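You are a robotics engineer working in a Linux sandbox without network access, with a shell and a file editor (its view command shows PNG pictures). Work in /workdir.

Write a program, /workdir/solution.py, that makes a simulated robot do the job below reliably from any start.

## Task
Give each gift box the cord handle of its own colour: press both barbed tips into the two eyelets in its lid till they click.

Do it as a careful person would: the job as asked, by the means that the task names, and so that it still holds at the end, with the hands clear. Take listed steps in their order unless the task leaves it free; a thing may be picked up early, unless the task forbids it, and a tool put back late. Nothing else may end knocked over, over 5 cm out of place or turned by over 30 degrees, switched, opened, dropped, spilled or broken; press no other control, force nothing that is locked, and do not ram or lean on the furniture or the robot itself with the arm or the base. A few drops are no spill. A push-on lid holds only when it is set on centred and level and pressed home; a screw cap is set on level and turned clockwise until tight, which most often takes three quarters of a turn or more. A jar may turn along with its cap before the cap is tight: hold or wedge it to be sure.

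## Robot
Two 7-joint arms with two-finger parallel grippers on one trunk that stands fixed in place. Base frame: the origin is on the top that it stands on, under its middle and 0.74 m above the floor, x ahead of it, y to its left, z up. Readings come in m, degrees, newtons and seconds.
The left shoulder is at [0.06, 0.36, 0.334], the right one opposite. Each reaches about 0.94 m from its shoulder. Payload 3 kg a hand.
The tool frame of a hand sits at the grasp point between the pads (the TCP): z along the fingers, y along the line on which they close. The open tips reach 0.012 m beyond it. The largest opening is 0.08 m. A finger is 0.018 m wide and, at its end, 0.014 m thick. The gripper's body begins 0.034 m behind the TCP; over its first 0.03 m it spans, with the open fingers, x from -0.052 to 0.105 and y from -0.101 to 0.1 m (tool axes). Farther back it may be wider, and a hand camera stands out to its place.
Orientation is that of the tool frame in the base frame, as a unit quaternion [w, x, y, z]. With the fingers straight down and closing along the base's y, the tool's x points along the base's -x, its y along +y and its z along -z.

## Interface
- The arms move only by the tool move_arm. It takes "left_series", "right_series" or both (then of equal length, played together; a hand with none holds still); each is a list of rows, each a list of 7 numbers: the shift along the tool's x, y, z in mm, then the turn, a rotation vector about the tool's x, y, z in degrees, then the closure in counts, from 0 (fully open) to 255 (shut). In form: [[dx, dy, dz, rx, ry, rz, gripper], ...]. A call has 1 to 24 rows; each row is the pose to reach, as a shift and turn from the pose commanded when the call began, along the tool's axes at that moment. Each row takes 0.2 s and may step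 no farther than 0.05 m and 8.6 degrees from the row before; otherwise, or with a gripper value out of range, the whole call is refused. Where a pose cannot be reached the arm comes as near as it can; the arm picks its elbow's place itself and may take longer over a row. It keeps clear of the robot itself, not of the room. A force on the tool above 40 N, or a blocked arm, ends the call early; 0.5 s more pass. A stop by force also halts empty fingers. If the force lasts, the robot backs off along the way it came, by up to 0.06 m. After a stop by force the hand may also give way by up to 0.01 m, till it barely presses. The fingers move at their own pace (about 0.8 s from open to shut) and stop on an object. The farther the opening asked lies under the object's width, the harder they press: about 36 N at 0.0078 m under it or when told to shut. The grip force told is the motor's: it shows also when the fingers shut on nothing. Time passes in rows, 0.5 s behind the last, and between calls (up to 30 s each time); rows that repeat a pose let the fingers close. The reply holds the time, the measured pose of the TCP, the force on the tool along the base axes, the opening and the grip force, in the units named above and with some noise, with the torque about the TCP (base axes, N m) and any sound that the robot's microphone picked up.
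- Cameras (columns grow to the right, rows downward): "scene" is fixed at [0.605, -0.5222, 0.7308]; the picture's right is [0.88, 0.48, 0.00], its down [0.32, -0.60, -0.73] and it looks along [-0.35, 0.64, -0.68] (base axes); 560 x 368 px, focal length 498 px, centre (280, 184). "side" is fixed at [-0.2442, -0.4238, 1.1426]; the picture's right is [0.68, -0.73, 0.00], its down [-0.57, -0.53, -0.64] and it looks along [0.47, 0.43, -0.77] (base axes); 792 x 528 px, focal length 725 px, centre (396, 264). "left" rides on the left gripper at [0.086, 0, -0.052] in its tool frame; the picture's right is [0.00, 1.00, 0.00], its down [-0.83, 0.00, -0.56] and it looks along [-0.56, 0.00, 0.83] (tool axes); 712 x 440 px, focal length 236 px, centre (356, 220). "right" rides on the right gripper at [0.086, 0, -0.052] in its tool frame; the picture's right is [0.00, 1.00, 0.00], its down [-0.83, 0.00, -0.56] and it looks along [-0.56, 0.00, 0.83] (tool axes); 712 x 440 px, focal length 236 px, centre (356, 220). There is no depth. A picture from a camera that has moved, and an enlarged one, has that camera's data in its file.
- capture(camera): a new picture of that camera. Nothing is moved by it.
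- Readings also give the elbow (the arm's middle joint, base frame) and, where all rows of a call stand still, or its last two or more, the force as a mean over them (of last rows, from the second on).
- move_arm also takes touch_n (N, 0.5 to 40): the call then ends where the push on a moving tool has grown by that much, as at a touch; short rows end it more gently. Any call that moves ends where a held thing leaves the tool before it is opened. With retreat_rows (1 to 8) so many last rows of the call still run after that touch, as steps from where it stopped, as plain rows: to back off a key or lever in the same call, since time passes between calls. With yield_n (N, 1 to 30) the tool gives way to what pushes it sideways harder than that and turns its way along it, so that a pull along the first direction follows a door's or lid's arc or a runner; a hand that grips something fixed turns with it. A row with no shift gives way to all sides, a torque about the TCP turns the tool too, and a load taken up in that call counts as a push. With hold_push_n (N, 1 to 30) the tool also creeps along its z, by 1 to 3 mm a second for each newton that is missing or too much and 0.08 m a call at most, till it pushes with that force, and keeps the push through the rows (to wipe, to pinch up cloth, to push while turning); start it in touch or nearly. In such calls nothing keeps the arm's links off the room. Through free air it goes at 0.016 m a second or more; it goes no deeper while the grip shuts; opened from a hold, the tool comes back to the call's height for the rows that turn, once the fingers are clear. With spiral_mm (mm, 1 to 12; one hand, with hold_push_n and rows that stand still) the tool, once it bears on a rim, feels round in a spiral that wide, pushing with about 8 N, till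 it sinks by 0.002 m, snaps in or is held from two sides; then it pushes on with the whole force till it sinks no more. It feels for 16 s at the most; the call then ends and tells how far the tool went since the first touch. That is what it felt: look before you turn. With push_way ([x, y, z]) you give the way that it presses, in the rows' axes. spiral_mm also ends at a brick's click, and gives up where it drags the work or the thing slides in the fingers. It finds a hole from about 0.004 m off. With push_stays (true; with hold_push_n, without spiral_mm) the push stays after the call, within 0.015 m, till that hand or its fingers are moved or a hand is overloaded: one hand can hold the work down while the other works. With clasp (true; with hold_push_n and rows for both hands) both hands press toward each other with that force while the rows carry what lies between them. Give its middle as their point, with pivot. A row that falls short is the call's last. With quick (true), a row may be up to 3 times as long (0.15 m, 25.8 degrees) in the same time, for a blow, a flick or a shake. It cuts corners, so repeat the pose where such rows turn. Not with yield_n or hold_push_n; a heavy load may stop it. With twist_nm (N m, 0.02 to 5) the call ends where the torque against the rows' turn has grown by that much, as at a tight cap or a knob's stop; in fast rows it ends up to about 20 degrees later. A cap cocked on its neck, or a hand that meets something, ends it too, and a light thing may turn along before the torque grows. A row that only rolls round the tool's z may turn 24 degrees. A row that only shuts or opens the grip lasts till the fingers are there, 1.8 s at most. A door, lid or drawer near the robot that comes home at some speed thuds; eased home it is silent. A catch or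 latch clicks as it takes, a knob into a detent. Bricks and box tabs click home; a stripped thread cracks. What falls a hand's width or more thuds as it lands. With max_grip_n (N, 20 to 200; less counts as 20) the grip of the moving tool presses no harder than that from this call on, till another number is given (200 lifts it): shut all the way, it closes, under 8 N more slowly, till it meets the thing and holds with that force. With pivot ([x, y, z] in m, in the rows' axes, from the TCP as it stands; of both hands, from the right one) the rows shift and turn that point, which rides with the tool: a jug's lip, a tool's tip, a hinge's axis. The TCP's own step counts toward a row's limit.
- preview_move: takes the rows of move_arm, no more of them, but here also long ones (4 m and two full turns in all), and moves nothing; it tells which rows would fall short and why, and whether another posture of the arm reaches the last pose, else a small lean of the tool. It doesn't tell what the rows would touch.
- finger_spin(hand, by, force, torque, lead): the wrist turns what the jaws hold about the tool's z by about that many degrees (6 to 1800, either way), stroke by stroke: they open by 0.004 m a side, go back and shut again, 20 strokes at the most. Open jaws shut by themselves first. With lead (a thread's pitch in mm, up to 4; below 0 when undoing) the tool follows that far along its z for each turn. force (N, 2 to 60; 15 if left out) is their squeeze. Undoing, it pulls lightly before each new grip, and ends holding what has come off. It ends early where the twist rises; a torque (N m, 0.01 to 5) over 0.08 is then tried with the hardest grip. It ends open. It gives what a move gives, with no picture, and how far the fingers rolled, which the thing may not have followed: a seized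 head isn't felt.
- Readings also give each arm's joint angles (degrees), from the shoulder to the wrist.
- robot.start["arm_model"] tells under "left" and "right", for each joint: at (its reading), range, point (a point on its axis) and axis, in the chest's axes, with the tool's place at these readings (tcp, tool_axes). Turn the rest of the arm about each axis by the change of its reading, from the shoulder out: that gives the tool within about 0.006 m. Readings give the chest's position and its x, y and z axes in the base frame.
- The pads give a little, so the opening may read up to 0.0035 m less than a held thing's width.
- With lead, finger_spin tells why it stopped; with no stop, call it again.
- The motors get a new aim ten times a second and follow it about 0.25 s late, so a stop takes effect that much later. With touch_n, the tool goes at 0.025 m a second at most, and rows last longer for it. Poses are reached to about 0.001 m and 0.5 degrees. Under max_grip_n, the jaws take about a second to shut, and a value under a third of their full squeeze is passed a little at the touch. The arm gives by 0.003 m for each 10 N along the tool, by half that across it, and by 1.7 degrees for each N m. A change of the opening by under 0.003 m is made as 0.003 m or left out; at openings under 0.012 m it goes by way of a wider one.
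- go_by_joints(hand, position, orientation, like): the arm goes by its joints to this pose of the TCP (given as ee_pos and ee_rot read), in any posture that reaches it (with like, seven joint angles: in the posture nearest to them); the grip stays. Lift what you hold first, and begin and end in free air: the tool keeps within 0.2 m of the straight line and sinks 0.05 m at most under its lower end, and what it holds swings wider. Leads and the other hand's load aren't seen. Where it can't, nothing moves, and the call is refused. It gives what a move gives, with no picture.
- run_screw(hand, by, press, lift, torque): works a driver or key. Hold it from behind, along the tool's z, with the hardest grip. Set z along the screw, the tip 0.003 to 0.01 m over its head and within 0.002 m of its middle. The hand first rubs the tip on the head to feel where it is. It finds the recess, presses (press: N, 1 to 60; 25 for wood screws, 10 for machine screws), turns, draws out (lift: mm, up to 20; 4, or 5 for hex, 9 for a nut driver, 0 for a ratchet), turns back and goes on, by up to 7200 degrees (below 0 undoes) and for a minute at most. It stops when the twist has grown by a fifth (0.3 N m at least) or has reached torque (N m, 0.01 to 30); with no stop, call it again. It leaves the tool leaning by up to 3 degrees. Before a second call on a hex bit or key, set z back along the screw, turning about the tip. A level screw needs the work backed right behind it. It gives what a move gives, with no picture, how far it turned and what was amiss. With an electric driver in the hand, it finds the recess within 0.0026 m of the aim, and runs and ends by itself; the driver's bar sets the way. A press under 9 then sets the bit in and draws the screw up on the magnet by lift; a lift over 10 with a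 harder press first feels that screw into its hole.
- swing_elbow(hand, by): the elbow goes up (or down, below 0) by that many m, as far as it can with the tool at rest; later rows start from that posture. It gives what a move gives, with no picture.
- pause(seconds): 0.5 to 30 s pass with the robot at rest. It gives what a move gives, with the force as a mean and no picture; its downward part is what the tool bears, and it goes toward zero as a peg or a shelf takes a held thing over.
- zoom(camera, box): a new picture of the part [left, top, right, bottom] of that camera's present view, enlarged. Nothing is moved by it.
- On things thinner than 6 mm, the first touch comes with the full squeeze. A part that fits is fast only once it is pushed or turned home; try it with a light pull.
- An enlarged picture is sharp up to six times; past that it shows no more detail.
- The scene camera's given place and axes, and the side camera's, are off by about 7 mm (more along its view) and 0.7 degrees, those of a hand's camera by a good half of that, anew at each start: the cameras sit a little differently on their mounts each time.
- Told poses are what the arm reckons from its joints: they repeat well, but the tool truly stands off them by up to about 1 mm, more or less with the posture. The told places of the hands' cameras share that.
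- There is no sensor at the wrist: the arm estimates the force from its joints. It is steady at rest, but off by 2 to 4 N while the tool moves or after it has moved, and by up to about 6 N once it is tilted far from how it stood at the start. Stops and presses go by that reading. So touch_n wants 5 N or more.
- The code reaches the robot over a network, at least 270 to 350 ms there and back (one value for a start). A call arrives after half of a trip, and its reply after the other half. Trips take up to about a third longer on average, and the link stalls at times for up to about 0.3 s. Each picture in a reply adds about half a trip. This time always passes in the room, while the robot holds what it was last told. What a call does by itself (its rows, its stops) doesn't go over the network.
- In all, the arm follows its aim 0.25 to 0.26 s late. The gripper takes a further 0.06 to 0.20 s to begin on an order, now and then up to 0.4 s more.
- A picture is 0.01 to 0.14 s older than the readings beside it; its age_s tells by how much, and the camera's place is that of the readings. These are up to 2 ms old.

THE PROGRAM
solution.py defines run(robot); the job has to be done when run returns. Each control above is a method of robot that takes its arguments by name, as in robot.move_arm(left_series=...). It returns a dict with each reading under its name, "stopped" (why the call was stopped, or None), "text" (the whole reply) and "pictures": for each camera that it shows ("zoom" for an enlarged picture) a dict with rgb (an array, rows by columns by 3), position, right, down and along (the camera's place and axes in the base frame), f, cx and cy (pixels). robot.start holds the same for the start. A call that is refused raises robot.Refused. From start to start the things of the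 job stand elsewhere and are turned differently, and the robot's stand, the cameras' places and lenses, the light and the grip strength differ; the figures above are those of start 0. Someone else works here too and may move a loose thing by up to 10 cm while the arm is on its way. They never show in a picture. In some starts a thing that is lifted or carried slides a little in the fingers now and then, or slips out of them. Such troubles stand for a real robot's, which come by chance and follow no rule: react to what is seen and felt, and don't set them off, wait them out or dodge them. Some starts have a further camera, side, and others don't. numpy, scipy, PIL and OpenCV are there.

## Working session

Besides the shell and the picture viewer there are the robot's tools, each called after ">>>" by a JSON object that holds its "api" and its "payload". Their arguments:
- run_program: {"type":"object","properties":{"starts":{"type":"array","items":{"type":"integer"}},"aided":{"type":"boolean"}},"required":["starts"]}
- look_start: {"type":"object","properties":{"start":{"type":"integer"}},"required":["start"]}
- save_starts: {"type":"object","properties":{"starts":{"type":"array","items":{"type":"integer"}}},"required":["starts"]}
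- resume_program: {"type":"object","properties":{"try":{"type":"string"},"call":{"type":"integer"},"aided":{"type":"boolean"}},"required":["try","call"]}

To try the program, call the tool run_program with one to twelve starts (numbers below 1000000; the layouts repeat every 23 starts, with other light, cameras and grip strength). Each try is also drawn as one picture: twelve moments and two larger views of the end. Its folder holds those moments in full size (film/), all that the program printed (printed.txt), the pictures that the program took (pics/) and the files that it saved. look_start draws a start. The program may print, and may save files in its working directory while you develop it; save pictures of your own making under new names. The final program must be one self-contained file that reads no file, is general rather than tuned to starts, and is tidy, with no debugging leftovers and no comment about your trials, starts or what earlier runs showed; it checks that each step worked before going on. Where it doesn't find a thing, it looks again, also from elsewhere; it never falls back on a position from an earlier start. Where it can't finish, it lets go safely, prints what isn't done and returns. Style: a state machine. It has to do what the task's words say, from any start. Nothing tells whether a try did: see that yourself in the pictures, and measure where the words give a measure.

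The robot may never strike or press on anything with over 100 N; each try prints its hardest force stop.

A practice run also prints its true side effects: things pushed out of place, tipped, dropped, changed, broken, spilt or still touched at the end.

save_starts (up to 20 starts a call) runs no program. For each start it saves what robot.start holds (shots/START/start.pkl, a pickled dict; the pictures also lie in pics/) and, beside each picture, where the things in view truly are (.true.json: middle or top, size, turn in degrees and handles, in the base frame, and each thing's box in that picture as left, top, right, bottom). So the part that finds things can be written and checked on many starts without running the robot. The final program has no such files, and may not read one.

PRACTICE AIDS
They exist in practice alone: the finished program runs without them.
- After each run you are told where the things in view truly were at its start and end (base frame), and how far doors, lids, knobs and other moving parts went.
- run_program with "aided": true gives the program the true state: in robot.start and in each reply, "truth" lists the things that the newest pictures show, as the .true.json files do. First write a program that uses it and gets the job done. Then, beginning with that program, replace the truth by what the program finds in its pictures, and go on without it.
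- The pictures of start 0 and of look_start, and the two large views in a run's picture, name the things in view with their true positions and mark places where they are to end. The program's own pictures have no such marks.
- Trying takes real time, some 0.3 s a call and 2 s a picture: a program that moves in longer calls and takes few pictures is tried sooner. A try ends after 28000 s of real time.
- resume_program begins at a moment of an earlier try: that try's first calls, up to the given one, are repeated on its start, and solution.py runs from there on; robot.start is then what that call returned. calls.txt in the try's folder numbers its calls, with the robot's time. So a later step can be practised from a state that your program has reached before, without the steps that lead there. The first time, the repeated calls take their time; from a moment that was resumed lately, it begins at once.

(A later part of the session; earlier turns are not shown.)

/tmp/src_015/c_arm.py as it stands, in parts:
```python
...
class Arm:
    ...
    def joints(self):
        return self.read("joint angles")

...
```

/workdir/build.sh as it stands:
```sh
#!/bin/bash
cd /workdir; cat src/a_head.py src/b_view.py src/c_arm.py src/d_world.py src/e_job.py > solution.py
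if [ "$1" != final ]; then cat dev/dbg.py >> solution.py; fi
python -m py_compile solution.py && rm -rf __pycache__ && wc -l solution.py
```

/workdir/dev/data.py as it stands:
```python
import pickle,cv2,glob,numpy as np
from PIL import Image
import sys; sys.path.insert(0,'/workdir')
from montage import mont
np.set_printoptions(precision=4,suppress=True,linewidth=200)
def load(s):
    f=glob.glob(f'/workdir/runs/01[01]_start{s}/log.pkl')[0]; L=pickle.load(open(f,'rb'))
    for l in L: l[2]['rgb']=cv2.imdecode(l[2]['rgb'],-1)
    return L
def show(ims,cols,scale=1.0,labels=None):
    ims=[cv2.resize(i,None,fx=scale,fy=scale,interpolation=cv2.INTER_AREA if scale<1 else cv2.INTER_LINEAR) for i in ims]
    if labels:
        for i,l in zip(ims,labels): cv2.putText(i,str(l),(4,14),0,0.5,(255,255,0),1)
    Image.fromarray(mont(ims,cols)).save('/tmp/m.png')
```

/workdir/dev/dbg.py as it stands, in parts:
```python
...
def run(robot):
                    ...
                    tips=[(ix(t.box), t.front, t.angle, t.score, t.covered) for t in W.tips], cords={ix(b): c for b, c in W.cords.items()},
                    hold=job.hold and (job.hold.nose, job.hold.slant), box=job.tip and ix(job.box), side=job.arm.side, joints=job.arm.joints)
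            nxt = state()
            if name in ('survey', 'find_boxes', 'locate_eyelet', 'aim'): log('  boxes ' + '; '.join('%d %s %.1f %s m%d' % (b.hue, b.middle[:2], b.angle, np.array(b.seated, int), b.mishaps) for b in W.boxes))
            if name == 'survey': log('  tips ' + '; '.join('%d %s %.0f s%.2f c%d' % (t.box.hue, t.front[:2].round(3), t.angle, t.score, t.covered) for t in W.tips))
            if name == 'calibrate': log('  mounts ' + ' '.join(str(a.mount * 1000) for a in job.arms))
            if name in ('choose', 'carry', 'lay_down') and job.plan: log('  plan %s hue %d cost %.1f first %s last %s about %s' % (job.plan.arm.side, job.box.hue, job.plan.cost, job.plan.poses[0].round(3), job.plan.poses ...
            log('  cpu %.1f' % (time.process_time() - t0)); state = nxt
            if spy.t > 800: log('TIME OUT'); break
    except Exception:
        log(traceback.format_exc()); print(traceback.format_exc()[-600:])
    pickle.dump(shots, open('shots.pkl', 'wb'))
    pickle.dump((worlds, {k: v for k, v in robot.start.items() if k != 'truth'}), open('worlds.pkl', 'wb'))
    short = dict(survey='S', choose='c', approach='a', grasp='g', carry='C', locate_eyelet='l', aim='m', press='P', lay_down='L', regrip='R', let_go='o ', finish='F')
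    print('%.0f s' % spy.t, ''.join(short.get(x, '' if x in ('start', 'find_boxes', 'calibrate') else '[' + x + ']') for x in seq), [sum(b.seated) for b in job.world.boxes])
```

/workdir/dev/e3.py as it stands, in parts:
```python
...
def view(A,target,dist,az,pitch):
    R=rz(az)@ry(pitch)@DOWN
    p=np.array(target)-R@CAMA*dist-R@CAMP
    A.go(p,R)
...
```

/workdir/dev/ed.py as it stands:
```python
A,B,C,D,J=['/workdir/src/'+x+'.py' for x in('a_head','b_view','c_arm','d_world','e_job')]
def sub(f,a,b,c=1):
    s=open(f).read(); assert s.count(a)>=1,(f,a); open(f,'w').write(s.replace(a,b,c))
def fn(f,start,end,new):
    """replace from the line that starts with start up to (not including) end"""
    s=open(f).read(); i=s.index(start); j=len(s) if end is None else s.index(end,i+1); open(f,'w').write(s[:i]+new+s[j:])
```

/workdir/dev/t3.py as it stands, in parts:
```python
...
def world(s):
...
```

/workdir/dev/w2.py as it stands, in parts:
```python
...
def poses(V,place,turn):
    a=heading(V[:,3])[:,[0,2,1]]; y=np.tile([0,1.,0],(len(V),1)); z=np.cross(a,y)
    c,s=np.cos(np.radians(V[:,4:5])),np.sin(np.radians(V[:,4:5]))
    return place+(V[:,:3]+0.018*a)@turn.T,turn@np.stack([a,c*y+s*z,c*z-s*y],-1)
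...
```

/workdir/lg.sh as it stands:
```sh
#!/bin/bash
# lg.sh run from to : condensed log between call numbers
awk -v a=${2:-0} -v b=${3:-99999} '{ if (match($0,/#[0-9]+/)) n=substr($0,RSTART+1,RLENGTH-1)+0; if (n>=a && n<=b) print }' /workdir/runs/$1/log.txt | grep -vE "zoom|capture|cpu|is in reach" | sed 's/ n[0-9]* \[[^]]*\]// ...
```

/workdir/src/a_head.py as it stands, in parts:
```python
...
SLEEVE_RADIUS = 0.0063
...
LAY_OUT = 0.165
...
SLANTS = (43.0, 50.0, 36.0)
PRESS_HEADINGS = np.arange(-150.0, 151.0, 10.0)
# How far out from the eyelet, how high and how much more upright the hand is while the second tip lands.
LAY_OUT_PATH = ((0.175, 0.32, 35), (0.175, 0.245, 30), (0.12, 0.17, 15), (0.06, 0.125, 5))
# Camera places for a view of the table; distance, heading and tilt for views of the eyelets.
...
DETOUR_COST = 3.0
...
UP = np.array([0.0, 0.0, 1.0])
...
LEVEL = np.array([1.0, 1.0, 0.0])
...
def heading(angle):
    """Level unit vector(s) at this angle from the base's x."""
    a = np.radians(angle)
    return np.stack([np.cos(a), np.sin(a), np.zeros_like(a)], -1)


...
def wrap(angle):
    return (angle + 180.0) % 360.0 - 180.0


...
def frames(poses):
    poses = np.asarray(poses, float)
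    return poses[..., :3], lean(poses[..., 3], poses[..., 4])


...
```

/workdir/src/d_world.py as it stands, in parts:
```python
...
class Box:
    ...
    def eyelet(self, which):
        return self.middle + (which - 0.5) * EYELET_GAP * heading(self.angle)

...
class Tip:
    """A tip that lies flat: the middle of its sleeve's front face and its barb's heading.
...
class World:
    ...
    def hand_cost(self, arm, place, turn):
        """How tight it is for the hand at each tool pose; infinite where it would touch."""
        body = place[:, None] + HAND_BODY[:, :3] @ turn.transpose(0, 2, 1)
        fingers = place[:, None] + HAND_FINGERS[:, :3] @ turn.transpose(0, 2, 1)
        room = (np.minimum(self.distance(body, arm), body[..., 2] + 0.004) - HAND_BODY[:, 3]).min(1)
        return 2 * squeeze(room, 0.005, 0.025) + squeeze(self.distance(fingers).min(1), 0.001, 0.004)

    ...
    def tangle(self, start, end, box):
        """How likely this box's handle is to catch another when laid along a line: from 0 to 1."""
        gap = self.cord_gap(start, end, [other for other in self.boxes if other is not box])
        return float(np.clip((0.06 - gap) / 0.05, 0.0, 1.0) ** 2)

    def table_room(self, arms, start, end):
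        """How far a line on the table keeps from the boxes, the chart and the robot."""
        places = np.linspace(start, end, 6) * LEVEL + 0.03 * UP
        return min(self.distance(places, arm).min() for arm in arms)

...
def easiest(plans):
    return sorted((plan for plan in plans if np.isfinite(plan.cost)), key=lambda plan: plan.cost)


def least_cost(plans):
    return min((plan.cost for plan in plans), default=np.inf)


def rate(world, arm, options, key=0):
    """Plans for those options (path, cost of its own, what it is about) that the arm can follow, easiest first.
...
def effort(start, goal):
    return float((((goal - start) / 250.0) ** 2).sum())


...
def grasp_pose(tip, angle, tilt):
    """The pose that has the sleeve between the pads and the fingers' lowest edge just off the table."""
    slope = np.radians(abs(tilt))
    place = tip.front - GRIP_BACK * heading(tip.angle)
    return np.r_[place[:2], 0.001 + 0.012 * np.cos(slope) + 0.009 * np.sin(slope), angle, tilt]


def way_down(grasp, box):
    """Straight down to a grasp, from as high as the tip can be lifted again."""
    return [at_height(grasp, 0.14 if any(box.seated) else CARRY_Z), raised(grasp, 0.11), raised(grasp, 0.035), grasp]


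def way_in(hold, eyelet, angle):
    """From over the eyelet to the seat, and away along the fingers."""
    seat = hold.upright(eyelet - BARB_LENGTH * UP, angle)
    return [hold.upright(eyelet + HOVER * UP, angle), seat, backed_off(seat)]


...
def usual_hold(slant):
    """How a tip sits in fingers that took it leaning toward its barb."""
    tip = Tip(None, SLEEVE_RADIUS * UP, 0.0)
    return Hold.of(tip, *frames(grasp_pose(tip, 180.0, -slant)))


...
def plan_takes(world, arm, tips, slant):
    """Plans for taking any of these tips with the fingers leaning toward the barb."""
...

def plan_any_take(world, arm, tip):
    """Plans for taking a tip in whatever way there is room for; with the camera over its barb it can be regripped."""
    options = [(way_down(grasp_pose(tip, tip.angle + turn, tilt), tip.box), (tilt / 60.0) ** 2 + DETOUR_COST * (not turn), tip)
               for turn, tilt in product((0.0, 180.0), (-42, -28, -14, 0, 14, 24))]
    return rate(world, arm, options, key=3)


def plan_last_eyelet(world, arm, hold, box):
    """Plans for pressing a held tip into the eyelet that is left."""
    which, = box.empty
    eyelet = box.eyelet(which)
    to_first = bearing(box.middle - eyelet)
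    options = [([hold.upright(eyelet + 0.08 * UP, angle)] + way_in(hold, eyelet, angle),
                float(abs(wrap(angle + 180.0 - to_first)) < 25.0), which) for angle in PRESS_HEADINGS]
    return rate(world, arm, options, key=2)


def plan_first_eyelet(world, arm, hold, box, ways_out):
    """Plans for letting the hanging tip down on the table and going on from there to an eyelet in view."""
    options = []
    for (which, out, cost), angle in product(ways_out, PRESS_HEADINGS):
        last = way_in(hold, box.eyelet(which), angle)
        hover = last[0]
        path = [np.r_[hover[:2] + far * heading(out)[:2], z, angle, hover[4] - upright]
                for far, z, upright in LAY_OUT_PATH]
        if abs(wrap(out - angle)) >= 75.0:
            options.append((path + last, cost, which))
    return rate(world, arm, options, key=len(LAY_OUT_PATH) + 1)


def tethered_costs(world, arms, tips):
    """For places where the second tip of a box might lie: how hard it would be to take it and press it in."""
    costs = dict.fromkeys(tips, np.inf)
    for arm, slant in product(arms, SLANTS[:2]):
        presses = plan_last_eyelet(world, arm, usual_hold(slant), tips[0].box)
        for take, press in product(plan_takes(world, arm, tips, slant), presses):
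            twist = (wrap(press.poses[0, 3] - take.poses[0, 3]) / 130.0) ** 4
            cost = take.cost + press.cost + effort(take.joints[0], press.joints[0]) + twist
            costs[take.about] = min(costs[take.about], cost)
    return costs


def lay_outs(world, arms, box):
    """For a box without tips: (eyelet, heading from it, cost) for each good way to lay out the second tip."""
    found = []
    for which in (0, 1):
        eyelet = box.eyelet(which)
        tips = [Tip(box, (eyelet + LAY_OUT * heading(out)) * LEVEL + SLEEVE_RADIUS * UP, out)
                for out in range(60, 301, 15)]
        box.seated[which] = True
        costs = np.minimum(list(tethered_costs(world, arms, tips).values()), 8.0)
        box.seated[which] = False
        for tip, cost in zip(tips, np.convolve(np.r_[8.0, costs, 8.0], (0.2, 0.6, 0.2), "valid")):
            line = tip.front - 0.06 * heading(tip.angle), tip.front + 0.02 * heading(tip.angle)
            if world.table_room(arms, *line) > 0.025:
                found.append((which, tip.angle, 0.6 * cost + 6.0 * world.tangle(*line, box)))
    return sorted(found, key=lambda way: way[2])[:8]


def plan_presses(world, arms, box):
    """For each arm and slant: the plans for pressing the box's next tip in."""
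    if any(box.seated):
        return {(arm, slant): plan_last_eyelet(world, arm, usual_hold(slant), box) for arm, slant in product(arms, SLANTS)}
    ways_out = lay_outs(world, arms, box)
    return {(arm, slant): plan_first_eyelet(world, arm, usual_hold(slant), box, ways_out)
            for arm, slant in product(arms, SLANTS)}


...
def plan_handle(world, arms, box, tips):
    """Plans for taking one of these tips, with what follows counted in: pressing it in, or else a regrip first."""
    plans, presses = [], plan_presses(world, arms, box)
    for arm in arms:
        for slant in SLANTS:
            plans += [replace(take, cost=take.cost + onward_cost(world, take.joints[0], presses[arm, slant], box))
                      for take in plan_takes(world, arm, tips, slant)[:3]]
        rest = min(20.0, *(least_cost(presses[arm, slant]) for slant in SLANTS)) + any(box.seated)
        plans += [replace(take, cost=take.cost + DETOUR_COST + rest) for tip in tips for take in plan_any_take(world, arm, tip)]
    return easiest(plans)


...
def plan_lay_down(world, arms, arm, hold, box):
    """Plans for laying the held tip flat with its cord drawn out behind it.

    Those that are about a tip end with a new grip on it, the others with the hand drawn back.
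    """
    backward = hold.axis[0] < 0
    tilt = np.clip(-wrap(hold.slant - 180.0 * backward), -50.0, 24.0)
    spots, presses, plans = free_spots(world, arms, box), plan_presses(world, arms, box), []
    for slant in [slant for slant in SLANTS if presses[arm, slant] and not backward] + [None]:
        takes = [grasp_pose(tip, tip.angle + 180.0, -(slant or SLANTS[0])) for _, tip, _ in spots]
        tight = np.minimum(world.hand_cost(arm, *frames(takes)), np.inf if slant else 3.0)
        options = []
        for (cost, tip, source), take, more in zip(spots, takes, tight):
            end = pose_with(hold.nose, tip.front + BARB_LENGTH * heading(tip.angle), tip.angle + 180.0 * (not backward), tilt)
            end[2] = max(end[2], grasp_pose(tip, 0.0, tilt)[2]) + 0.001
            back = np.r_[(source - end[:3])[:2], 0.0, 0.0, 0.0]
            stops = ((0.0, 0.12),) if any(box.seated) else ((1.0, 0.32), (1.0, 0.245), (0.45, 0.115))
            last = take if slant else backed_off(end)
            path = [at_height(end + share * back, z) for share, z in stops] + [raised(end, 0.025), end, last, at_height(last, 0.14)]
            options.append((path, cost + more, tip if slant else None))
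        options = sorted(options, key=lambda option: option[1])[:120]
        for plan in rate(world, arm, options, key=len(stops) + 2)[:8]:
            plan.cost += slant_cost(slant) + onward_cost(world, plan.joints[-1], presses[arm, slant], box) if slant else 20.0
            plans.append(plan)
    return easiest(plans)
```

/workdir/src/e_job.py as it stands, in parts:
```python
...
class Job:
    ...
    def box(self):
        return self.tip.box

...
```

View /workdir/runs/013_start8/film.png

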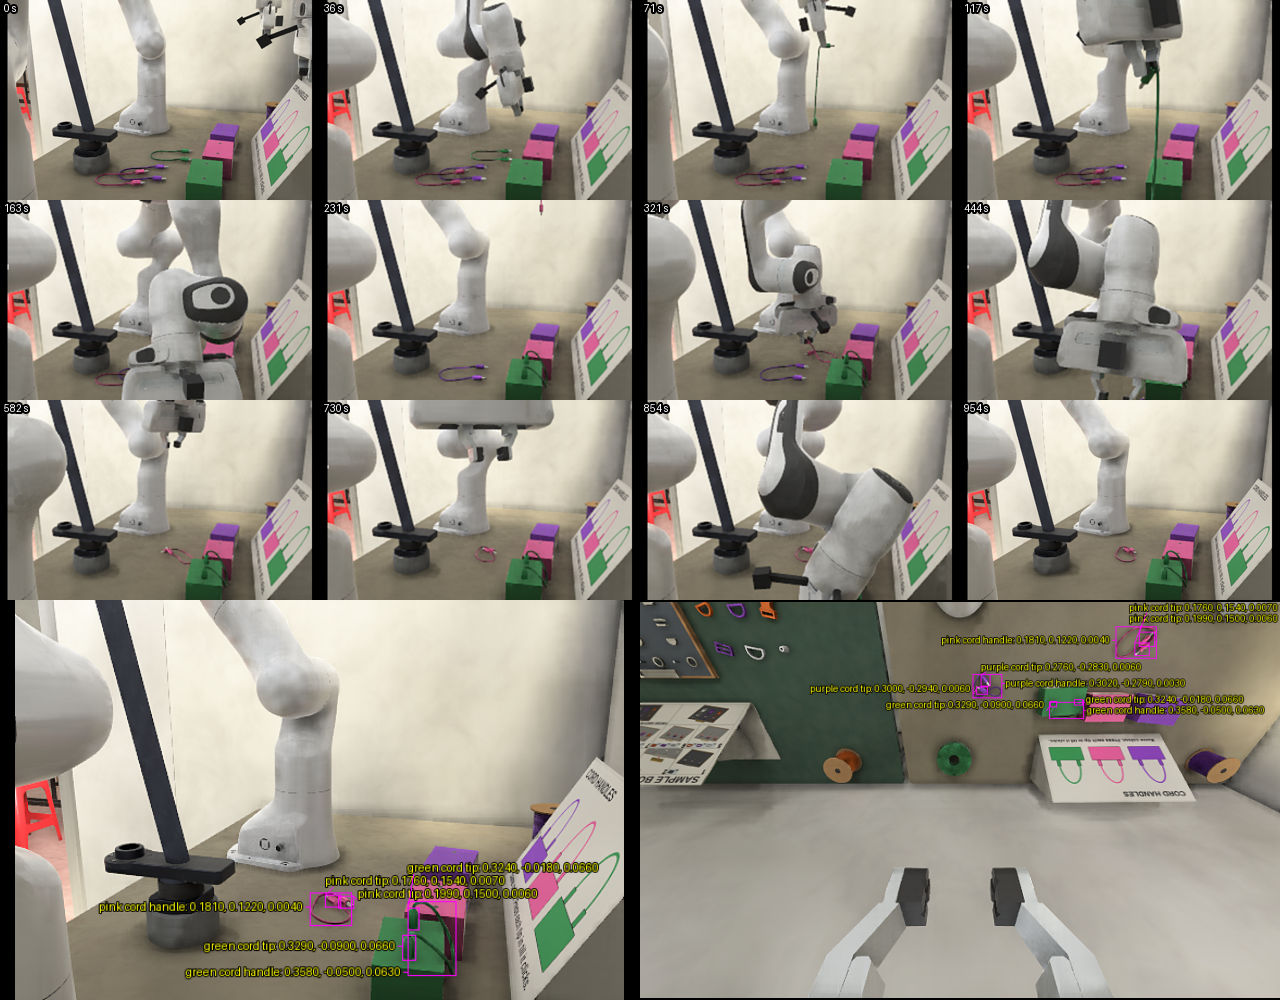

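```bash
cd /workdir && cat > /tmp/t.py <<'EOF'
import sys; sys.path.insert(0,'/workdir/dev')
from t3 import *
W,arms=world(8); b=W.boxes[0]; W.cords={}; W.tips=[]
print(lay_outs(W,arms,b))
for arm,sl,which,out,angle in((arms[1],43,0,180,10),(arms[1],43,0,195,20),(arms[0],43,0,180,40),(arms[0],43,0,195,40),(arms[0],50,0,195,20),(arms[0],43,1,120,50),(arms[1],50,1,195,20)):
    hold=usual_hold(sl); last=way_in(hold,b.eyelet(which),angle); hover=last[0]
    path=np.array([np.r_[hover[:2] + far * heading(out)[:2], z, angle, hover[4] - upright] for far, z, upright in LAY_OUT_PATH]+last)
    print(arm.side,sl,which,out,angle,'hand',W.hand_cost(arm,*frames(path)))
    print('    each',[round(least_cost(rate(W,arm,[([p],0,None)])),1) for p in path])
    for k in range(5):
        r=rate(W,arm,[(path[k:],0,None)],key=5-k)
        if r: print('    from',k,round(r[0].cost,1),r[0].joints[0].round(),r[0].joints[5-k].round()); break
EOF
python /tmp/t.py | sed 's/np.float64//g' | cut -c1-250
```

```text
[(0, 180, (3.043264492994299)), (1, 120, (3.4768085514777454)), (1, 195, (4.314791164461354)), (1, 105, (4.358936183825915)), (1, 135, (4.358936183825915)), (0, 195, (4.361802545238234)), (0, 135, (4.8)), (0, 210, (4.8))]
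left 43 0 180 10 hand [0. 0. 0. 0. 0. 0. 0.]
    each [inf, inf, (1.1), inf, (1.2), (0.8), inf]
    from 3 0.9 [ 155.   44.  -92.  164. -152.   -7. -130.] [ 131.   45.  -73.  158. -149.    7. -132.]
left 43 0 195 20 hand [0. 0. 0. 0. 0. 0. 0.]
    each [inf, inf, inf, (0.3), (0.4), (0.7), (0.3)]
    from 3 1.1 [139.  32. -52. 160. 130. -19. -22.] [135.  58. -49. 155. 134.  -3. -20.]
right 43 0 180 40 hand [inf inf inf  0.  0.  0.  0.]
    each [inf, inf, inf, (0.3), (0.1), (0.1), (0.2)]
    from 3 1.0 [ 117.   43.  -56.  113. -116.   -9. -200.] [  95.   41.  -34.  108. -136.    6. -189.]
right 43 0 195 40 hand [ inf  inf 0.19 0.   0.   0.   0.  ]
    each [inf, inf, (0.2), (0.3), (0.1), (0.1), (0.2)]
    from 3 0.5 [ 115.   38.  -53.  116. -121.   -5. -199.] [  95.   41.  -34.  108. -136.    6. -189.]
right 50 0 195 20 hand [ inf  inf  inf 0.19 0.   0.   0.  ]
    each [inf, inf, inf, (0.3), (0.3), (0.6), (0.1)]
    from 3 0.8 [109.  29. -41. 127. -47.  13. 100.] [107.  44. -45. 119. -49.   4. 106.]
right 43 1 120 50 hand [ inf  inf  inf  inf 0.   1.91 0.  ]
    each [inf, inf, inf, inf, (0.2), (2.1), (0.1)]
    from 4 2.1 [  88.   44.  -29.   93. -139.   -3. -195.] [  85.   47.  -24.   92. -142.    1. -193.]
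left 50 1 195 20 hand [0. 0. 0. 0. 0. 0. 0.]
    each [inf, inf, (0.9), inf, inf, (0.6), inf]
    from 3 0.9 [ 147.   36. -103.  167. -151.   -7. -142.] [ 116.   31.  -79.  162. -150.   10. -146.]
```

```bash
cd /workdir && cat > /tmp/e.py <<'EOF'
import sys; sys.path.insert(0,'/workdir/dev')
from ed import *
fn(D,"def plan_first_eyelet(","def plan_presses",'''def plan_first_eyelet(world, arm, hold, box, ways_out):
    """Plans for letting the hanging tip down on the table and going on from there to an eyelet in view."""
    seats = rate(world, arm, [(way_in(hold, box.eyelet(which), angle), 0.0, (which, angle))
                              for which, angle in product((0, 1), PRESS_HEADINGS)], key=1)
    seats, plans = sorted({seat.about for seat in seats}), []
    for swings in ((0.0,), (-35.0, 35.0), (-75.0, 75.0)):
        options = []
        for (which, out, cost), (there, angle), swing in product(ways_out, seats, swings):
            if which == there and abs(wrap(out - angle)) >= 75.0:
                last = way_in(hold, box.eyelet(which), angle)
                path = [np.r_[last[0][:2] + far * heading(out)[:2], z, angle + share * swing, last[0][4] - upright]
                        for far, z, upright, share in LAY_OUT_PATH]
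                options.append((path + last, cost + abs(swing) / 100.0, which))
        plans += rate(world, arm, options, key=len(LAY_OUT_PATH) + 1)
        if least_cost(plans) < 4.0:
            break
    return easiest(plans)


def second_tip_costs(world, arms, tips):
    """For places where the second tip of a box might lie: how hard it would be to take it at all, and to press it in."""
    any_way, direct = dict.fromkeys(tips, 10.0), dict.fromkeys(tips, 10.0)
    for arm in arms:
        for take in plan_any_take(world, arm, tips, turns=(180.0,)):
            any_way[take.about] = min(any_way[take.about], take.cost)
        for slant in SLANTS:
            presses = plan_last_eyelet(world, arm, usual_hold(slant), tips[0].box)
            for take, press in product(plan_takes(world, arm, tips, slant), presses):
                twist = (wrap(press.poses[0, 3] - take.poses[0, 3]) / 130.0) ** 4
                cost = take.cost + press.cost + effort(take.joints[0], press.joints[0]) + twist
                direct[take.about] = min(direct[take.about], cost)
    return np.array(list(any_way.values())), np.array(list(direct.values()))


def lay_outs(world, arms, box):
    """For a box without tips: (eyelet, heading from it, cost) for each good way to lay out the second tip."""
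    found = []
    for which in (0, 1):
        tips = [Tip(box, (box.eyelet(which) + LAY_OUT * heading(out)) * LEVEL + SLEEVE_RADIUS * UP, out)
                for out in range(60, 301, 10)]
        box.seated[which] = True
        any_way, direct = second_tip_costs(world, arms, tips)
        box.seated[which] = False
        costs = gaussian_filter1d(0.8 * any_way + 0.2 * direct, 1.0, mode="constant", cval=10.0) + 0.5 * direct.min()
        for tip, cost in zip(tips, costs):
            line = tip.front - 0.06 * heading(tip.angle), tip.front + 0.02 * heading(tip.angle)
            if world.table_room(arms, *line) > 0.025:
                found.append((which, tip.angle, cost + 6.0 * world.tangle(*line, box)))
    return sorted(found, key=lambda way: way[2])[:10]


''')
fn(D,"def plan_any_take(","def plan_last_eyelet",'''def plan_any_take(world, arm, tips, turns=(180.0, 0.0)):
    """Plans for taking a tip in whatever way there is room for; with the camera over its barb it can be regripped."""
    options = [(way_down(grasp_pose(tip, tip.angle + turn, tilt), tip.box), (tilt / 60.0) ** 2 + DETOUR_COST * (not turn), tip)
               for tip, turn, tilt in product(tips, turns, (-42, -28, -14, 0, 14, 24))]
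    return rate(world, arm, options, key=3)


''')
sub(D,"for tip in tips for take in plan_any_take(world, arm, tip)]","for take in plan_any_take(world, arm, tips)]")
sub(D,"key=lambda option: option[1])[:120]","key=lambda option: option[1])[:400]")
sub(A,"LAY_OUT_PATH = ((0.175, 0.32, 35), (0.175, 0.245, 30), (0.12, 0.17, 15), (0.06, 0.125, 5))","LAY_OUT_PATH = ((0.175, 0.32, 35, 1.0), (0.175, 0.245, 30, 1.0), (0.12, 0.17, 15, 0.6), (0.06, 0.125, 5, 0.2))")
sub(A,"# How far out from the eyelet, how high and how much more upright the hand is while the second tip lands.","# While the second tip lands: how far out from the eyelet, how high, how much more upright and how far swung the hand is.")
EOF
python /tmp/e.py
export OMP_NUM_THREADS=1 OPENBLAS_NUM_THREADS=1; (timeout 560 python dev/t3b.py 5 0 4 > /tmp/o1.txt 2>&1 &  timeout 560 python dev/t3b.py 8 1 7 > /tmp/o2.txt 2>&1; wait); cat /tmp/o1.txt /tmp/o2.txt | cut -c1-220
```

```text
5 box -82.5 [0.32 0.12] 93     | r regrip tilt -14 c6.3 | l DIRECT tilt -36 c4.4 (6.4s)
      second 1 190 1.9     | r regrip tilt 0 c4.1 | l BACK tilt -28 c8.7 (0.5s) lay [(True, [0.17, 0.13, 370.0, -36.0], 3.7)] (3.8s)
5 box -24.5 [ 0.35 -0.05] 74     | r BACK tilt -42 c11.8 | l BACK tilt -42 c11.2 (8.6s) lay [(False, [0.29, 0.3, 300.0, -42.0], 21.9)] (10.4s)
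      second 0 180 1.6     | r regrip tilt 14 c5.0 | l regrip tilt 0 c4.2 (0.3s) lay [(True, [0.2, -0.06, 365.0, -36.0], 4.7)] (3.6s)
5 box 133.5 [ 0.34 -0.21] 96     | r DIRECT tilt -36 c7.6 (5.0s)
      second 1 180 3.5     | r regrip tilt -28 c7.3 | l regrip tilt -14 c5.9 (0.3s) lay [(True, [0.2, -0.12, 355.0, -43.0], 6.3)] (1.5s)
0 box -81.5 [0.45 0.24] 101     | r DIRECT tilt -36 c2.0 | l DIRECT tilt -43 c2.8 (6.4s)
      second 1 180 1.2     | r regrip tilt 0 c4.1 | l regrip tilt 14 c4.5 (0.4s) lay [(True, [0.34, 0.37, 335.0, -36.0], 2.4)] (4.9s)
0 box -23.5 [0.44 0.04] 96     | r regrip tilt 0 c5.4 | l DIRECT tilt -36 c3.1 (7.6s)
      second 0 180 1.3     | r regrip tilt 0 c4.2 | l regrip tilt 0 c4.0 (0.5s) lay [(True, [0.3, -0.02, 370.0, -36.0], 2.4)] (6.1s)
0 box 132.5 [ 0.45 -0.13] 63     | r regrip tilt 14 c5.7 | l regrip tilt 24 c6.3 (6.3s) lay [(True, [0.26, 0.15, 210.0, -36.0], 3.3)] (12.2s)
      second 0 170 1.7     | r regrip tilt -14 c4.7 | l regrip tilt 0 c4.1 (0.4s) lay [(True, [0.34, -0.27, 395.0, -43.0], 2.8)] (6.1s)
4 box -85.5 [0.42 0.09] 85     | r DIRECT tilt -43 c2.6 | l DIRECT tilt -36 c2.9 (7.1s)
      second 0 180 1.2     | r regrip tilt 0 c4.4 | l regrip tilt -14 c4.2 (0.5s) lay [(True, [0.27, 0.06, 360.0, -36.0], 2.4)] (6.4s)
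4 box -27.5 [ 0.43 -0.08] 88     | r BACK tilt -28 c12.3 | l regrip tilt -14 c6.8 (10.0s) lay [(True, [0.32, -0.23, 510.0, -43.0], 6.1)] (16.9s)
      second 0 180 1.5     | r regrip tilt -14 c4.5 | l regrip tilt 0 c4.1 (0.4s) lay [(True, [0.29, -0.08, 240.0, -50.0], 6.5)] (3.8s)
4 box 135.5 [ 0.43 -0.23] 104     | r DIRECT tilt -36 c4.2 | l DIRECT tilt -36 c4.8 (5.8s)
      second 1 190 1.3     | r regrip tilt 14 c4.8 | l regrip tilt 0 c4.1 (0.5s) lay [(True, [0.28, -0.22, 370.0, -36.0], 4.4)] (4.7s)
8 box -79.5 [0.35 0.25] 84     | r regrip tilt -14 c8.8 | l regrip tilt -14 c12.5 (3.8s) lay [(True, [0.18, -0.16, 360.0, -43.0], 9.7)] (7.5s)
      second 0 180 3.6     | r regrip tilt -28 c7.2 | l regrip tilt 14 c6.6 (0.3s) lay [] (0.8s)
8 box -22.5 [0.34 0.09] 90     | r regrip tilt 24 c10.7 | l regrip tilt 24 c11.4 (9.4s) lay [(True, [0.18, 0.08, 360.0, -36.0], 18.6)] (13.3s)
      second 1 180 1.5     | r regrip tilt 0 c4.3 | l regrip tilt -14 c5.6 (0.4s) lay [(True, [0.2, 0.12, 360.0, -36.0], 2.7)] (3.0s)
8 box 130.5 [ 0.33 -0.05] 93     | r DIRECT tilt -36 c3.7 | l BACK tilt 0 c10.9 (10.6s)
      second 1 180 1.8     | r regrip tilt -14 c4.6 | l regrip tilt 0 c4.2 (0.5s) lay [(True, [0.18, -0.04, 370.0, -43.0], 5.4)] (2.9s)
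1 box -79.5 [0.42 0.1 ] 118     | r DIRECT tilt -43 c2.3 | l DIRECT tilt -36 c2.3 (6.5s)
      second 1 140 1.5     | r regrip tilt 0 c4.1 | l regrip tilt 14 c4.8 (0.9s) lay [(True, [0.28, 0.2, 440.0, -50.0], 6.2)] (4.9s)
1 box -22.5 [ 0.41 -0.06] 101     | r regrip tilt 24 c6.7 | l regrip tilt 0 c5.3 (8.7s) lay [(True, [0.24, -0.17, 330.0, -36.0], 2.9)] (14.9s)
      second 1 190 1.0     | r regrip tilt -14 c4.1 | l regrip tilt 0 c4.5 (0.6s) lay [(True, [0.26, -0.05, 370.0, -36.0], 2.1)] (6.7s)
1 box 130.5 [ 0.45 -0.28] 76     | r regrip tilt 0 c6.1 | l DIRECT tilt -36 c2.5 (11.1s)
      second 0 170 1.2     | r regrip tilt 14 c4.7 | l regrip tilt -14 c4.1 (0.4s) lay [(True, [0.3, -0.29, 350.0, -36.0], 2.4)] (6.2s)
7 box -83.5 [0.42 0.17] 81     | r DIRECT tilt -36 c1.5 | l DIRECT tilt -36 c2.6 (6.6s)
      second 0 170 1.0     | r regrip tilt 0 c4.2 | l regrip tilt -14 c4.7 (0.6s) lay [(True, [0.3, 0.06, 375.0, -43.0], 3.6)] (4.6s)
7 box -23.5 [0.46 0.01] 86     | r DIRECT tilt -43 c7.4 | l DIRECT tilt -36 c6.0 (10.4s)
      second 0 180 2.0     | r regrip tilt 0 c4.3 | l regrip tilt 0 c4.1 (0.4s) lay [(True, [0.31, -0.04, 220.0, -43.0], 6.7)] (3.8s)
7 box 132.5 [ 0.43 -0.17] 69     | r regrip tilt 0 c5.1 | l regrip tilt 24 c5.7 (6.2s) lay [(True, [0.26, 0.15, 210.0, -36.0], 2.6)] (12.2s)
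      second 0 160 1.2     | r regrip tilt 14 c4.8 | l regrip tilt 0 c4.1 (0.4s) lay [(True, [0.31, -0.3, 385.0, -43.0], 2.5)] (5.6s)
```

```bash
cd /workdir && sed -i 's/spy.t > 800/spy.t > 1300/' dev/dbg.py && ./build.sh
```

```text
1575 solution.py
```

>>> {"api": "run_program", "payload": {"starts": [0,5,8,7], "aided": true}}

```text
start 0: the program ran to its end; ended at 505 s after 284 calls; force stops 0; side effects: none; picture: runs/016_start0/film.png
truly, at the start (base frame, m): purple cord handle middle [0.228, 0.011, 0.003]; purple cord tip middle [0.293, 0.051, 0.007], turned -81.0 degrees; purple cord tip middle [0.302, -0.008, 0.007], turned -81.0 degrees; pink cord handle middle [0.237, -0.12, 0.003]; pink cord tip middle [0.296, -0.073, 0.007], turned -75.0 degrees; pink cord tip middle [0.312, -0.131, 0.007], turned -75.0 degrees; green cord handle middle [0.24, 0.312, 0.003]; green cord tip middle [0.316, 0.306, 0.007], turned -118.0 degrees; green cord tip middle [0.288, 0.253, 0.007], turned -118.0 degrees; purple cord spool middle [0.635, 0.53, 0.045], turned -90.0 degrees; purple gift box middle [0.449, 0.236, 0.03], turned -78.0 degrees; handle chart middle [0.613, 0.127, 0.113], turned -92.0 degrees; green gift box middle [0.445, -0.124, 0.03], turned -117.0 degrees; pink gift box middle [0.435, 0.044, 0.03], turned -84.0 degrees; green webbing roll middle [0.625, -0.38, 0.013], turned -90.0 degrees
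truly, at the end (base frame, m): purple cord handle middle [0.46, 0.266, 0.073]; purple cord tip middle [0.456, 0.201, 0.066], turned 129.0 degrees; purple cord tip middle [0.442, 0.272, 0.066], turned 8.0 degrees; pink cord handle middle [0.442, 0.029, 0.074]; pink cord tip middle [0.438, 0.007, 0.067], turned -156.0 degrees; pink cord tip middle [0.431, 0.079, 0.066], turned 29.0 degrees; green cord handle middle [0.449, -0.124, 0.071]; green cord tip middle [0.461, -0.092, 0.068], turned -93.0 degrees; green cord tip middle [0.429, -0.156, 0.066], turned -157.0 degrees
504 s ScagClmPo ScagClmPo ScagCLRgClmPo ScagCLRgClmPo ScagCLRgClmPo ScagCLRgClmPo SF [2, 2, 2]

start 5: the program ran to its end; ended at 564 s after 271 calls; force stops 0; side effects: none; picture: runs/016_start5/film.png
truly, at the start (base frame, m): purple cord handle middle [0.163, -0.056, 0.003]; purple cord tip middle [0.212, 0.001, 0.007], turned -64.0 degrees; purple cord tip middle [0.238, -0.052, 0.007], turned -64.0 degrees; pink cord handle middle [0.031, -0.139, 0.003]; pink cord tip middle [0.1, -0.106, 0.007], turned -88.0 degrees; pink cord tip middle [0.102, -0.166, 0.007], turned -88.0 degrees; green cord handle middle [0.13, 0.116, 0.003]; green cord tip middle [0.167, 0.183, 0.007], turned -52.0 degrees; green cord tip middle [0.204, 0.136, 0.007], turned -52.0 degrees; handle chart middle [0.527, 0.024, 0.113], turned -89.0 degrees; purple cord spool middle [0.535, 0.43, 0.045], turned -90.0 degrees; purple gift box middle [0.317, 0.124, 0.03], turned -87.0 degrees; green gift box middle [0.338, -0.206, 0.03], turned -83.0 degrees; pink gift box middle [0.347, -0.05, 0.03], turned -106.0 degrees; green webbing roll middle [0.525, -0.48, 0.013], turned -90.0 degrees
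truly, at the end (base frame, m): purple cord handle middle [0.343, 0.12, 0.06]; purple cord tip middle [0.376, 0.137, 0.007], turned 147.0 degrees; purple cord tip middle [0.319, 0.088, 0.066], turned 167.0 degrees; pink cord handle middle [0.351, -0.06, 0.076]; pink cord tip middle [0.337, -0.085, 0.066], turned 97.0 degrees; pink cord tip middle [0.357, -0.015, 0.066], turned 48.0 degrees; green cord handle middle [0.368, -0.225, 0.065]; green cord tip middle [0.342, -0.242, 0.066], turned 118.0 degrees; green cord tip middle [0.334, -0.17, 0.067], turned 49.0 degrees
solution.py:301: RuntimeWarning: invalid value encountered in scalar divide
  return ((shape & lid).sum() - (shape & ~whole).sum()) / lid.sum()
Not done: 1 of 2 tips aren't in the box at [0.32 0.13].
564 s ScagClmPo ScagClmPo ScagClmPo ScagClmCLo ScagCLo ScagCLRgClmPo ScagClmPo ScScSF [1, 2, 2]

start 8: the program ran to its end; ended at 1304 s after 787 calls; force stops 2, the hardest at 40 N; side effects: gb purple cord left is still touched; picture: runs/016_start8/film.png
truly, at the start (base frame, m): purple cord handle middle [0.135, -0.011, 0.003]; purple cord tip middle [0.197, 0.039, 0.006], turned -80.0 degrees; purple cord tip middle [0.208, -0.025, 0.006], turned -81.0 degrees; pink cord handle middle [0.093, -0.055, 0.003]; pink cord tip middle [0.153, -0.003, 0.006], turned -61.0 degrees; pink cord tip middle [0.164, -0.059, 0.006], turned -70.0 degrees; green cord handle middle [0.179, 0.12, 0.003]; green cord tip middle [0.242, 0.163, 0.007], turned -79.0 degrees; green cord tip middle [0.253, 0.104, 0.007], turned -79.0 degrees; handle chart middle [0.524, 0.123, 0.113], turned -89.0 degrees; purple cord spool middle [0.535, 0.53, 0.045], turned -90.0 degrees; pink gift box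 middle [0.345, 0.085, 0.03], turned -90.0 degrees; green gift box middle [0.328, -0.054, 0.03], turned -86.0 degrees; purple gift box middle [0.352, 0.25, 0.03], turned -96.0 degrees
truly, at the end (base frame, m): purple cord handle middle [0.168, 0.022, 0.225]; purple cord tip middle [0.193, 0.031, 0.331], turned -95.0 degrees; purple cord tip middle [0.173, 0.005, 0.097], turned 129.0 degrees; pink cord handle middle [0.107, -0.024, 0.003]; pink cord tip middle [0.187, 0.015, 0.007], turned -94.0 degrees; pink cord tip middle [0.163, -0.057, 0.006], turned -77.0 degrees; green cord handle middle [0.29, -0.125, 0.004]; green cord tip middle [0.381, -0.146, 0.007], turned -17.0 degrees; green cord tip middle [0.183, -0.159, 0.006], turned -93.0 degrees; green gift box middle [0.325, -0.056, 0.03], turned -85.0 degrees; pink gift box middle [0.345, 0.085, 0.03], turned -90.0 degrees; purple gift box middle [0.352, 0.25, 0.03], turned -96.0 degrees
1303 s ScagClClClClCLRgClClCLRgo ScagCClmPLRgClClmPLRgClClmPLRgClClmPLRgClClmPLo ScagC [0, 0, 0]

start 7: the program ran to its end; ended at 504 s after 245 calls; force stops 0; side effects: gb purple cord right is still touched; picture: runs/016_start7/film.png
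truly, at the start (base frame, m): purple cord handle middle [0.292, 0.016, 0.003]; purple cord tip middle [0.339, 0.076, 0.007], turned -62.0 degrees; purple cord tip middle [0.368, 0.023, 0.007], turned -62.0 degrees; pink cord handle middle [0.258, -0.194, 0.003]; pink cord tip middle [0.307, -0.135, 0.007], turned -63.0 degrees; pink cord tip middle [0.334, -0.189, 0.007], turned -63.0 degrees; green cord handle middle [0.136, 0.13, 0.003]; green cord tip middle [0.211, 0.143, 0.007], turned -104.0 degrees; green cord tip middle [0.197, 0.084, 0.007], turned -104.0 degrees; purple cord spool middle [0.635, 0.48, 0.045], turned -90.0 degrees; green gift box middle [0.429, -0.172, 0.03], turned -111.0 degrees; handle chart middle [0.624, 0.035, 0.113], turned -91.0 degrees; purple gift box middle [0.422, 0.166, 0.03], turned -99.0 degrees; green webbing roll middle [0.625, -0.43, 0.013], turned -90.0 degrees; pink gift box middle [0.456, 0.008, 0.03], turned -94.0 degrees
truly, at the end (base frame, m): purple cord handle middle [0.418, 0.181, 0.093]; purple cord tip middle [0.416, 0.131, 0.067], turned 160.0 degrees; purple cord tip middle [0.428, 0.203, 0.117], turned -97.0 degrees; pink cord handle middle [0.461, 0.012, 0.076]; pink cord tip middle [0.454, -0.028, 0.066], turned 17.0 degrees; pink cord tip middle [0.459, 0.044, 0.067], turned 134.0 degrees; green cord handle middle [0.44, -0.181, 0.072]; green cord tip middle [0.442, -0.139, 0.066], turned 167.0 degrees; green cord tip middle [0.416, -0.206, 0.066], turned 170.0 degrees; purple gift box middle [0.422, 0.166, 0.03], turned -99.0 degrees; pink gift box middle [0.456, 0.008, 0.03], turned -94.0 degrees; handle chart middle [0.624, 0.035, 0.113], turned -91.0 degrees; purple cord spool middle [0.635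, 0.48, 0.045], turned -90.0 degrees; green gift box middle [0.429, -0.173, 0.03], turned -111.0 degrees
solution.py:301: RuntimeWarning: invalid value encountered in scalar divide
  return ((shape & lid).sum() - (shape & ~whole).sum()) / lid.sum()
k (most recent call last):
  File "solution.py", line 1563, in run
    nxt = state()
  File "solution.py", line 1460, in lay_down
    plans = plan_lay_down(world, self.arms, arm, self.hold, box)
  File "solution.py", line 1115, in plan_lay_down
    tight = np.minimum(world.hand_cost(arm, *frames(takes)), np.inf if slant else 3.0)
                                             ~~~~~~^^^^^^^
  File "solution.py", line 95, in frames
    return poses[..., :3], lean(poses[..., 3], poses[..., 4])
                                ~~~~~^^^^^^^^
IndexError: index 3 is out of bounds for axis 0 with size 0

503 s ScagCLRgClmPo ScagClmPo ScagCLRgClmPo ScagClmPo ScagClmPo ScagClmCL [1, 2, 2]
```

```bash
cd /workdir && for r in 0 5 7 8; do echo $r $(grep cpu runs/016_start$r/log.txt | awk '{s+=$2} END {print s}') $(grep -cE "zoom|capture" runs/016_start$r/log.txt); done; ls -la --time-style=full-iso runs/016_start*/log.txt runs/016_start*/film.png; grep -nE "^aim|boxes" runs/016_start7/log.txt | tail -8 | cut -c1-200; ./lg.sh 016_start7 232 260 200
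```

```text
0 114 85
5 156.2 89
7 146.3 83
8 257.1 105
-rw-r--r-- 1 agent agent 1576293 1970-01-01 00:00:00.000000000 +0000 runs/016_start0/film.png
-rw-r--r-- 1 agent agent   43600 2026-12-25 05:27:10.809971834 +0000 runs/016_start0/log.txt
-rw-r--r-- 1 agent agent 1528878 1970-01-01 00:00:00.000000000 +0000 runs/016_start5/film.png
-rw-r--r-- 1 agent agent   41916 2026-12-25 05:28:34.120115639 +0000 runs/016_start5/log.txt
-rw-r--r-- 1 agent agent 1492936 1970-01-01 00:00:00.000000000 +0000 runs/016_start7/film.png
-rw-r--r-- 1 agent agent   37499 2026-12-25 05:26:54.683733856 +0000 runs/016_start7/log.txt
-rw-r--r-- 1 agent agent 1547770 1970-01-01 00:00:00.000000000 +0000 runs/016_start8/film.png
-rw-r--r-- 1 agent agent  131217 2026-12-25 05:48:04.719780274 +0000 runs/016_start8/log.txt
333:  boxes -83 [0.4229 0.1664] 80.6 [0 0] m0; -23 [0.4571 0.0085] 86.2 [1 1] m1; 132 [ 0.4278 -0.1727] 68.8 [1 1] m1
369:  boxes -83 [0.4228 0.1667] 80.5 [0 0] m0; -23 [0.4571 0.0085] 86.2 [1 1] m1; 132 [ 0.4278 -0.1727] 68.8 [1 1] m1
371:aim @446.6 #206
375:  boxes -83 [0.4226 0.1667] 80.5 [0 0] m0; -23 [0.4571 0.0085] 86.2 [1 1] m1; 132 [ 0.4278 -0.1727] 68.8 [1 1] m1
394:  boxes -83 [0.4228 0.1666] 80.5 [1 0] m0; -23 [0.4571 0.0085] 86.2 [1 1] m1; 132 [ 0.4278 -0.1727] 68.8 [1 1] m1
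431:  boxes -83 [0.4213 0.1673] 80.5 [1 0] m0; -23 [0.4571 0.0085] 86.2 [1 1] m1; 132 [ 0.4278 -0.1727] 68.8 [1 1] m1
433:aim @499.5 #240
438:  boxes -83 [ 0.4465 -0.5735] 120.3 [1 0] m1; -23 [0.4571 0.0085] 86.2 [1 1] m1; 132 [ 0.4278 -0.1727] 68.8 [1 1] m1
 hold [19.4654 -0. 26.1634] 36.0 -> [20.0244 -0.1725 26.5627] 35.8
carry @486.1 #232
 #233 488.7 move_arm l -> [0.266 0.137 0.1304] F [ 1.7 0.5 -0.7] w 0.0108 q [ 16. 2. 25. 150. 12. 63. 11.]
 hold [20.0244 -0.1725 26.5627] 35.8 -> [19.8088 -0.3452 26.4748] 35.8
 #235 495.3 go_by_joints l -> [0.4277 0.2125 0.1713] F [ 0.5 0.9 -1.2] w 0.0108 q [ 0. -6. 6. 159. 86. 52. -146.]
 plan left hue -83 cost 0.9 first [ 0.427 0.212 0.172 -80. 54.17 ] last [ 0.419 0.26 0.14 -80. 54.17 ] about 1
locate_eyelet @495.3 #236
 hold [19.8088 -0.3452 26.4748] 35.8 -> [19.6111 -1.5001 26.1837] 35.8
 #240 499.5 move_arm l -> [0.4266 0.2132 0.12 ] F [0.9 1.3 2. ] w 0.0108 q [ 0. 5. 6. 156. 91. 50. -156.]
 boxes -83 [0.4213 0.1673] 80.5 [1 0] m0; -23 [0.4571 0.0085] 86.2 [1 1] m1; 132 [ 0.4278 -0.1727] 68.8 [1 1] m1
aim @499.5 #240
 hold [19.6111 -1.5001 26.1837] 35.8 -> [19.6123 -1.4266 26.3537] 35.8
 boxes -83 [ 0.4465 -0.5735] 120.3 [1 0] m1; -23 [0.4571 0.0085] 86.2 [1 1] m1; 132 [ 0.4278 -0.1727] 68.8 [1 1] m1
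carry @499.5 #243
 #244 502.9 move_arm l -> [0.4263 0.2126 0.1305] F [ 1.5 1.7 -0.7] w 0.0108 q [ 0. 2. 6. 157. 90. 50. -154.]
 hold [19.6123 -1.4266 26.3537] 35.8 -> [19.519 -1.1476 26.0626] 35.8
 plan left hue -83 cost 0.9 first [ 0.427 0.212 0.172 -80. 54.17 ] last [ 0.419 0.26 0.14 -80. 54.17 ] about 1
lay_down @502.9 #245
Traceback (most recent call last):
 File "solution.py", line 1563, in run
 nxt = state()
 File "solution.py", line 1460, in lay_down
 plans = plan_lay_down(world, self.arms, arm, self.hold, box)
 File "solution.py", line 1115, in plan_lay_down
 tight = np.minimum(world.hand_cost(arm, *frames(takes)), np.inf if slant else 3.0)
 ~~~~~~^^^^^^^
 File "solution.py", line 95, in frames
 return poses[..., :3], lean(poses[..., 3], poses[..., 4])
 ~~~~~^^^^^^^^
IndexError: index 3 is out of bounds for axis 0 with size 0
```

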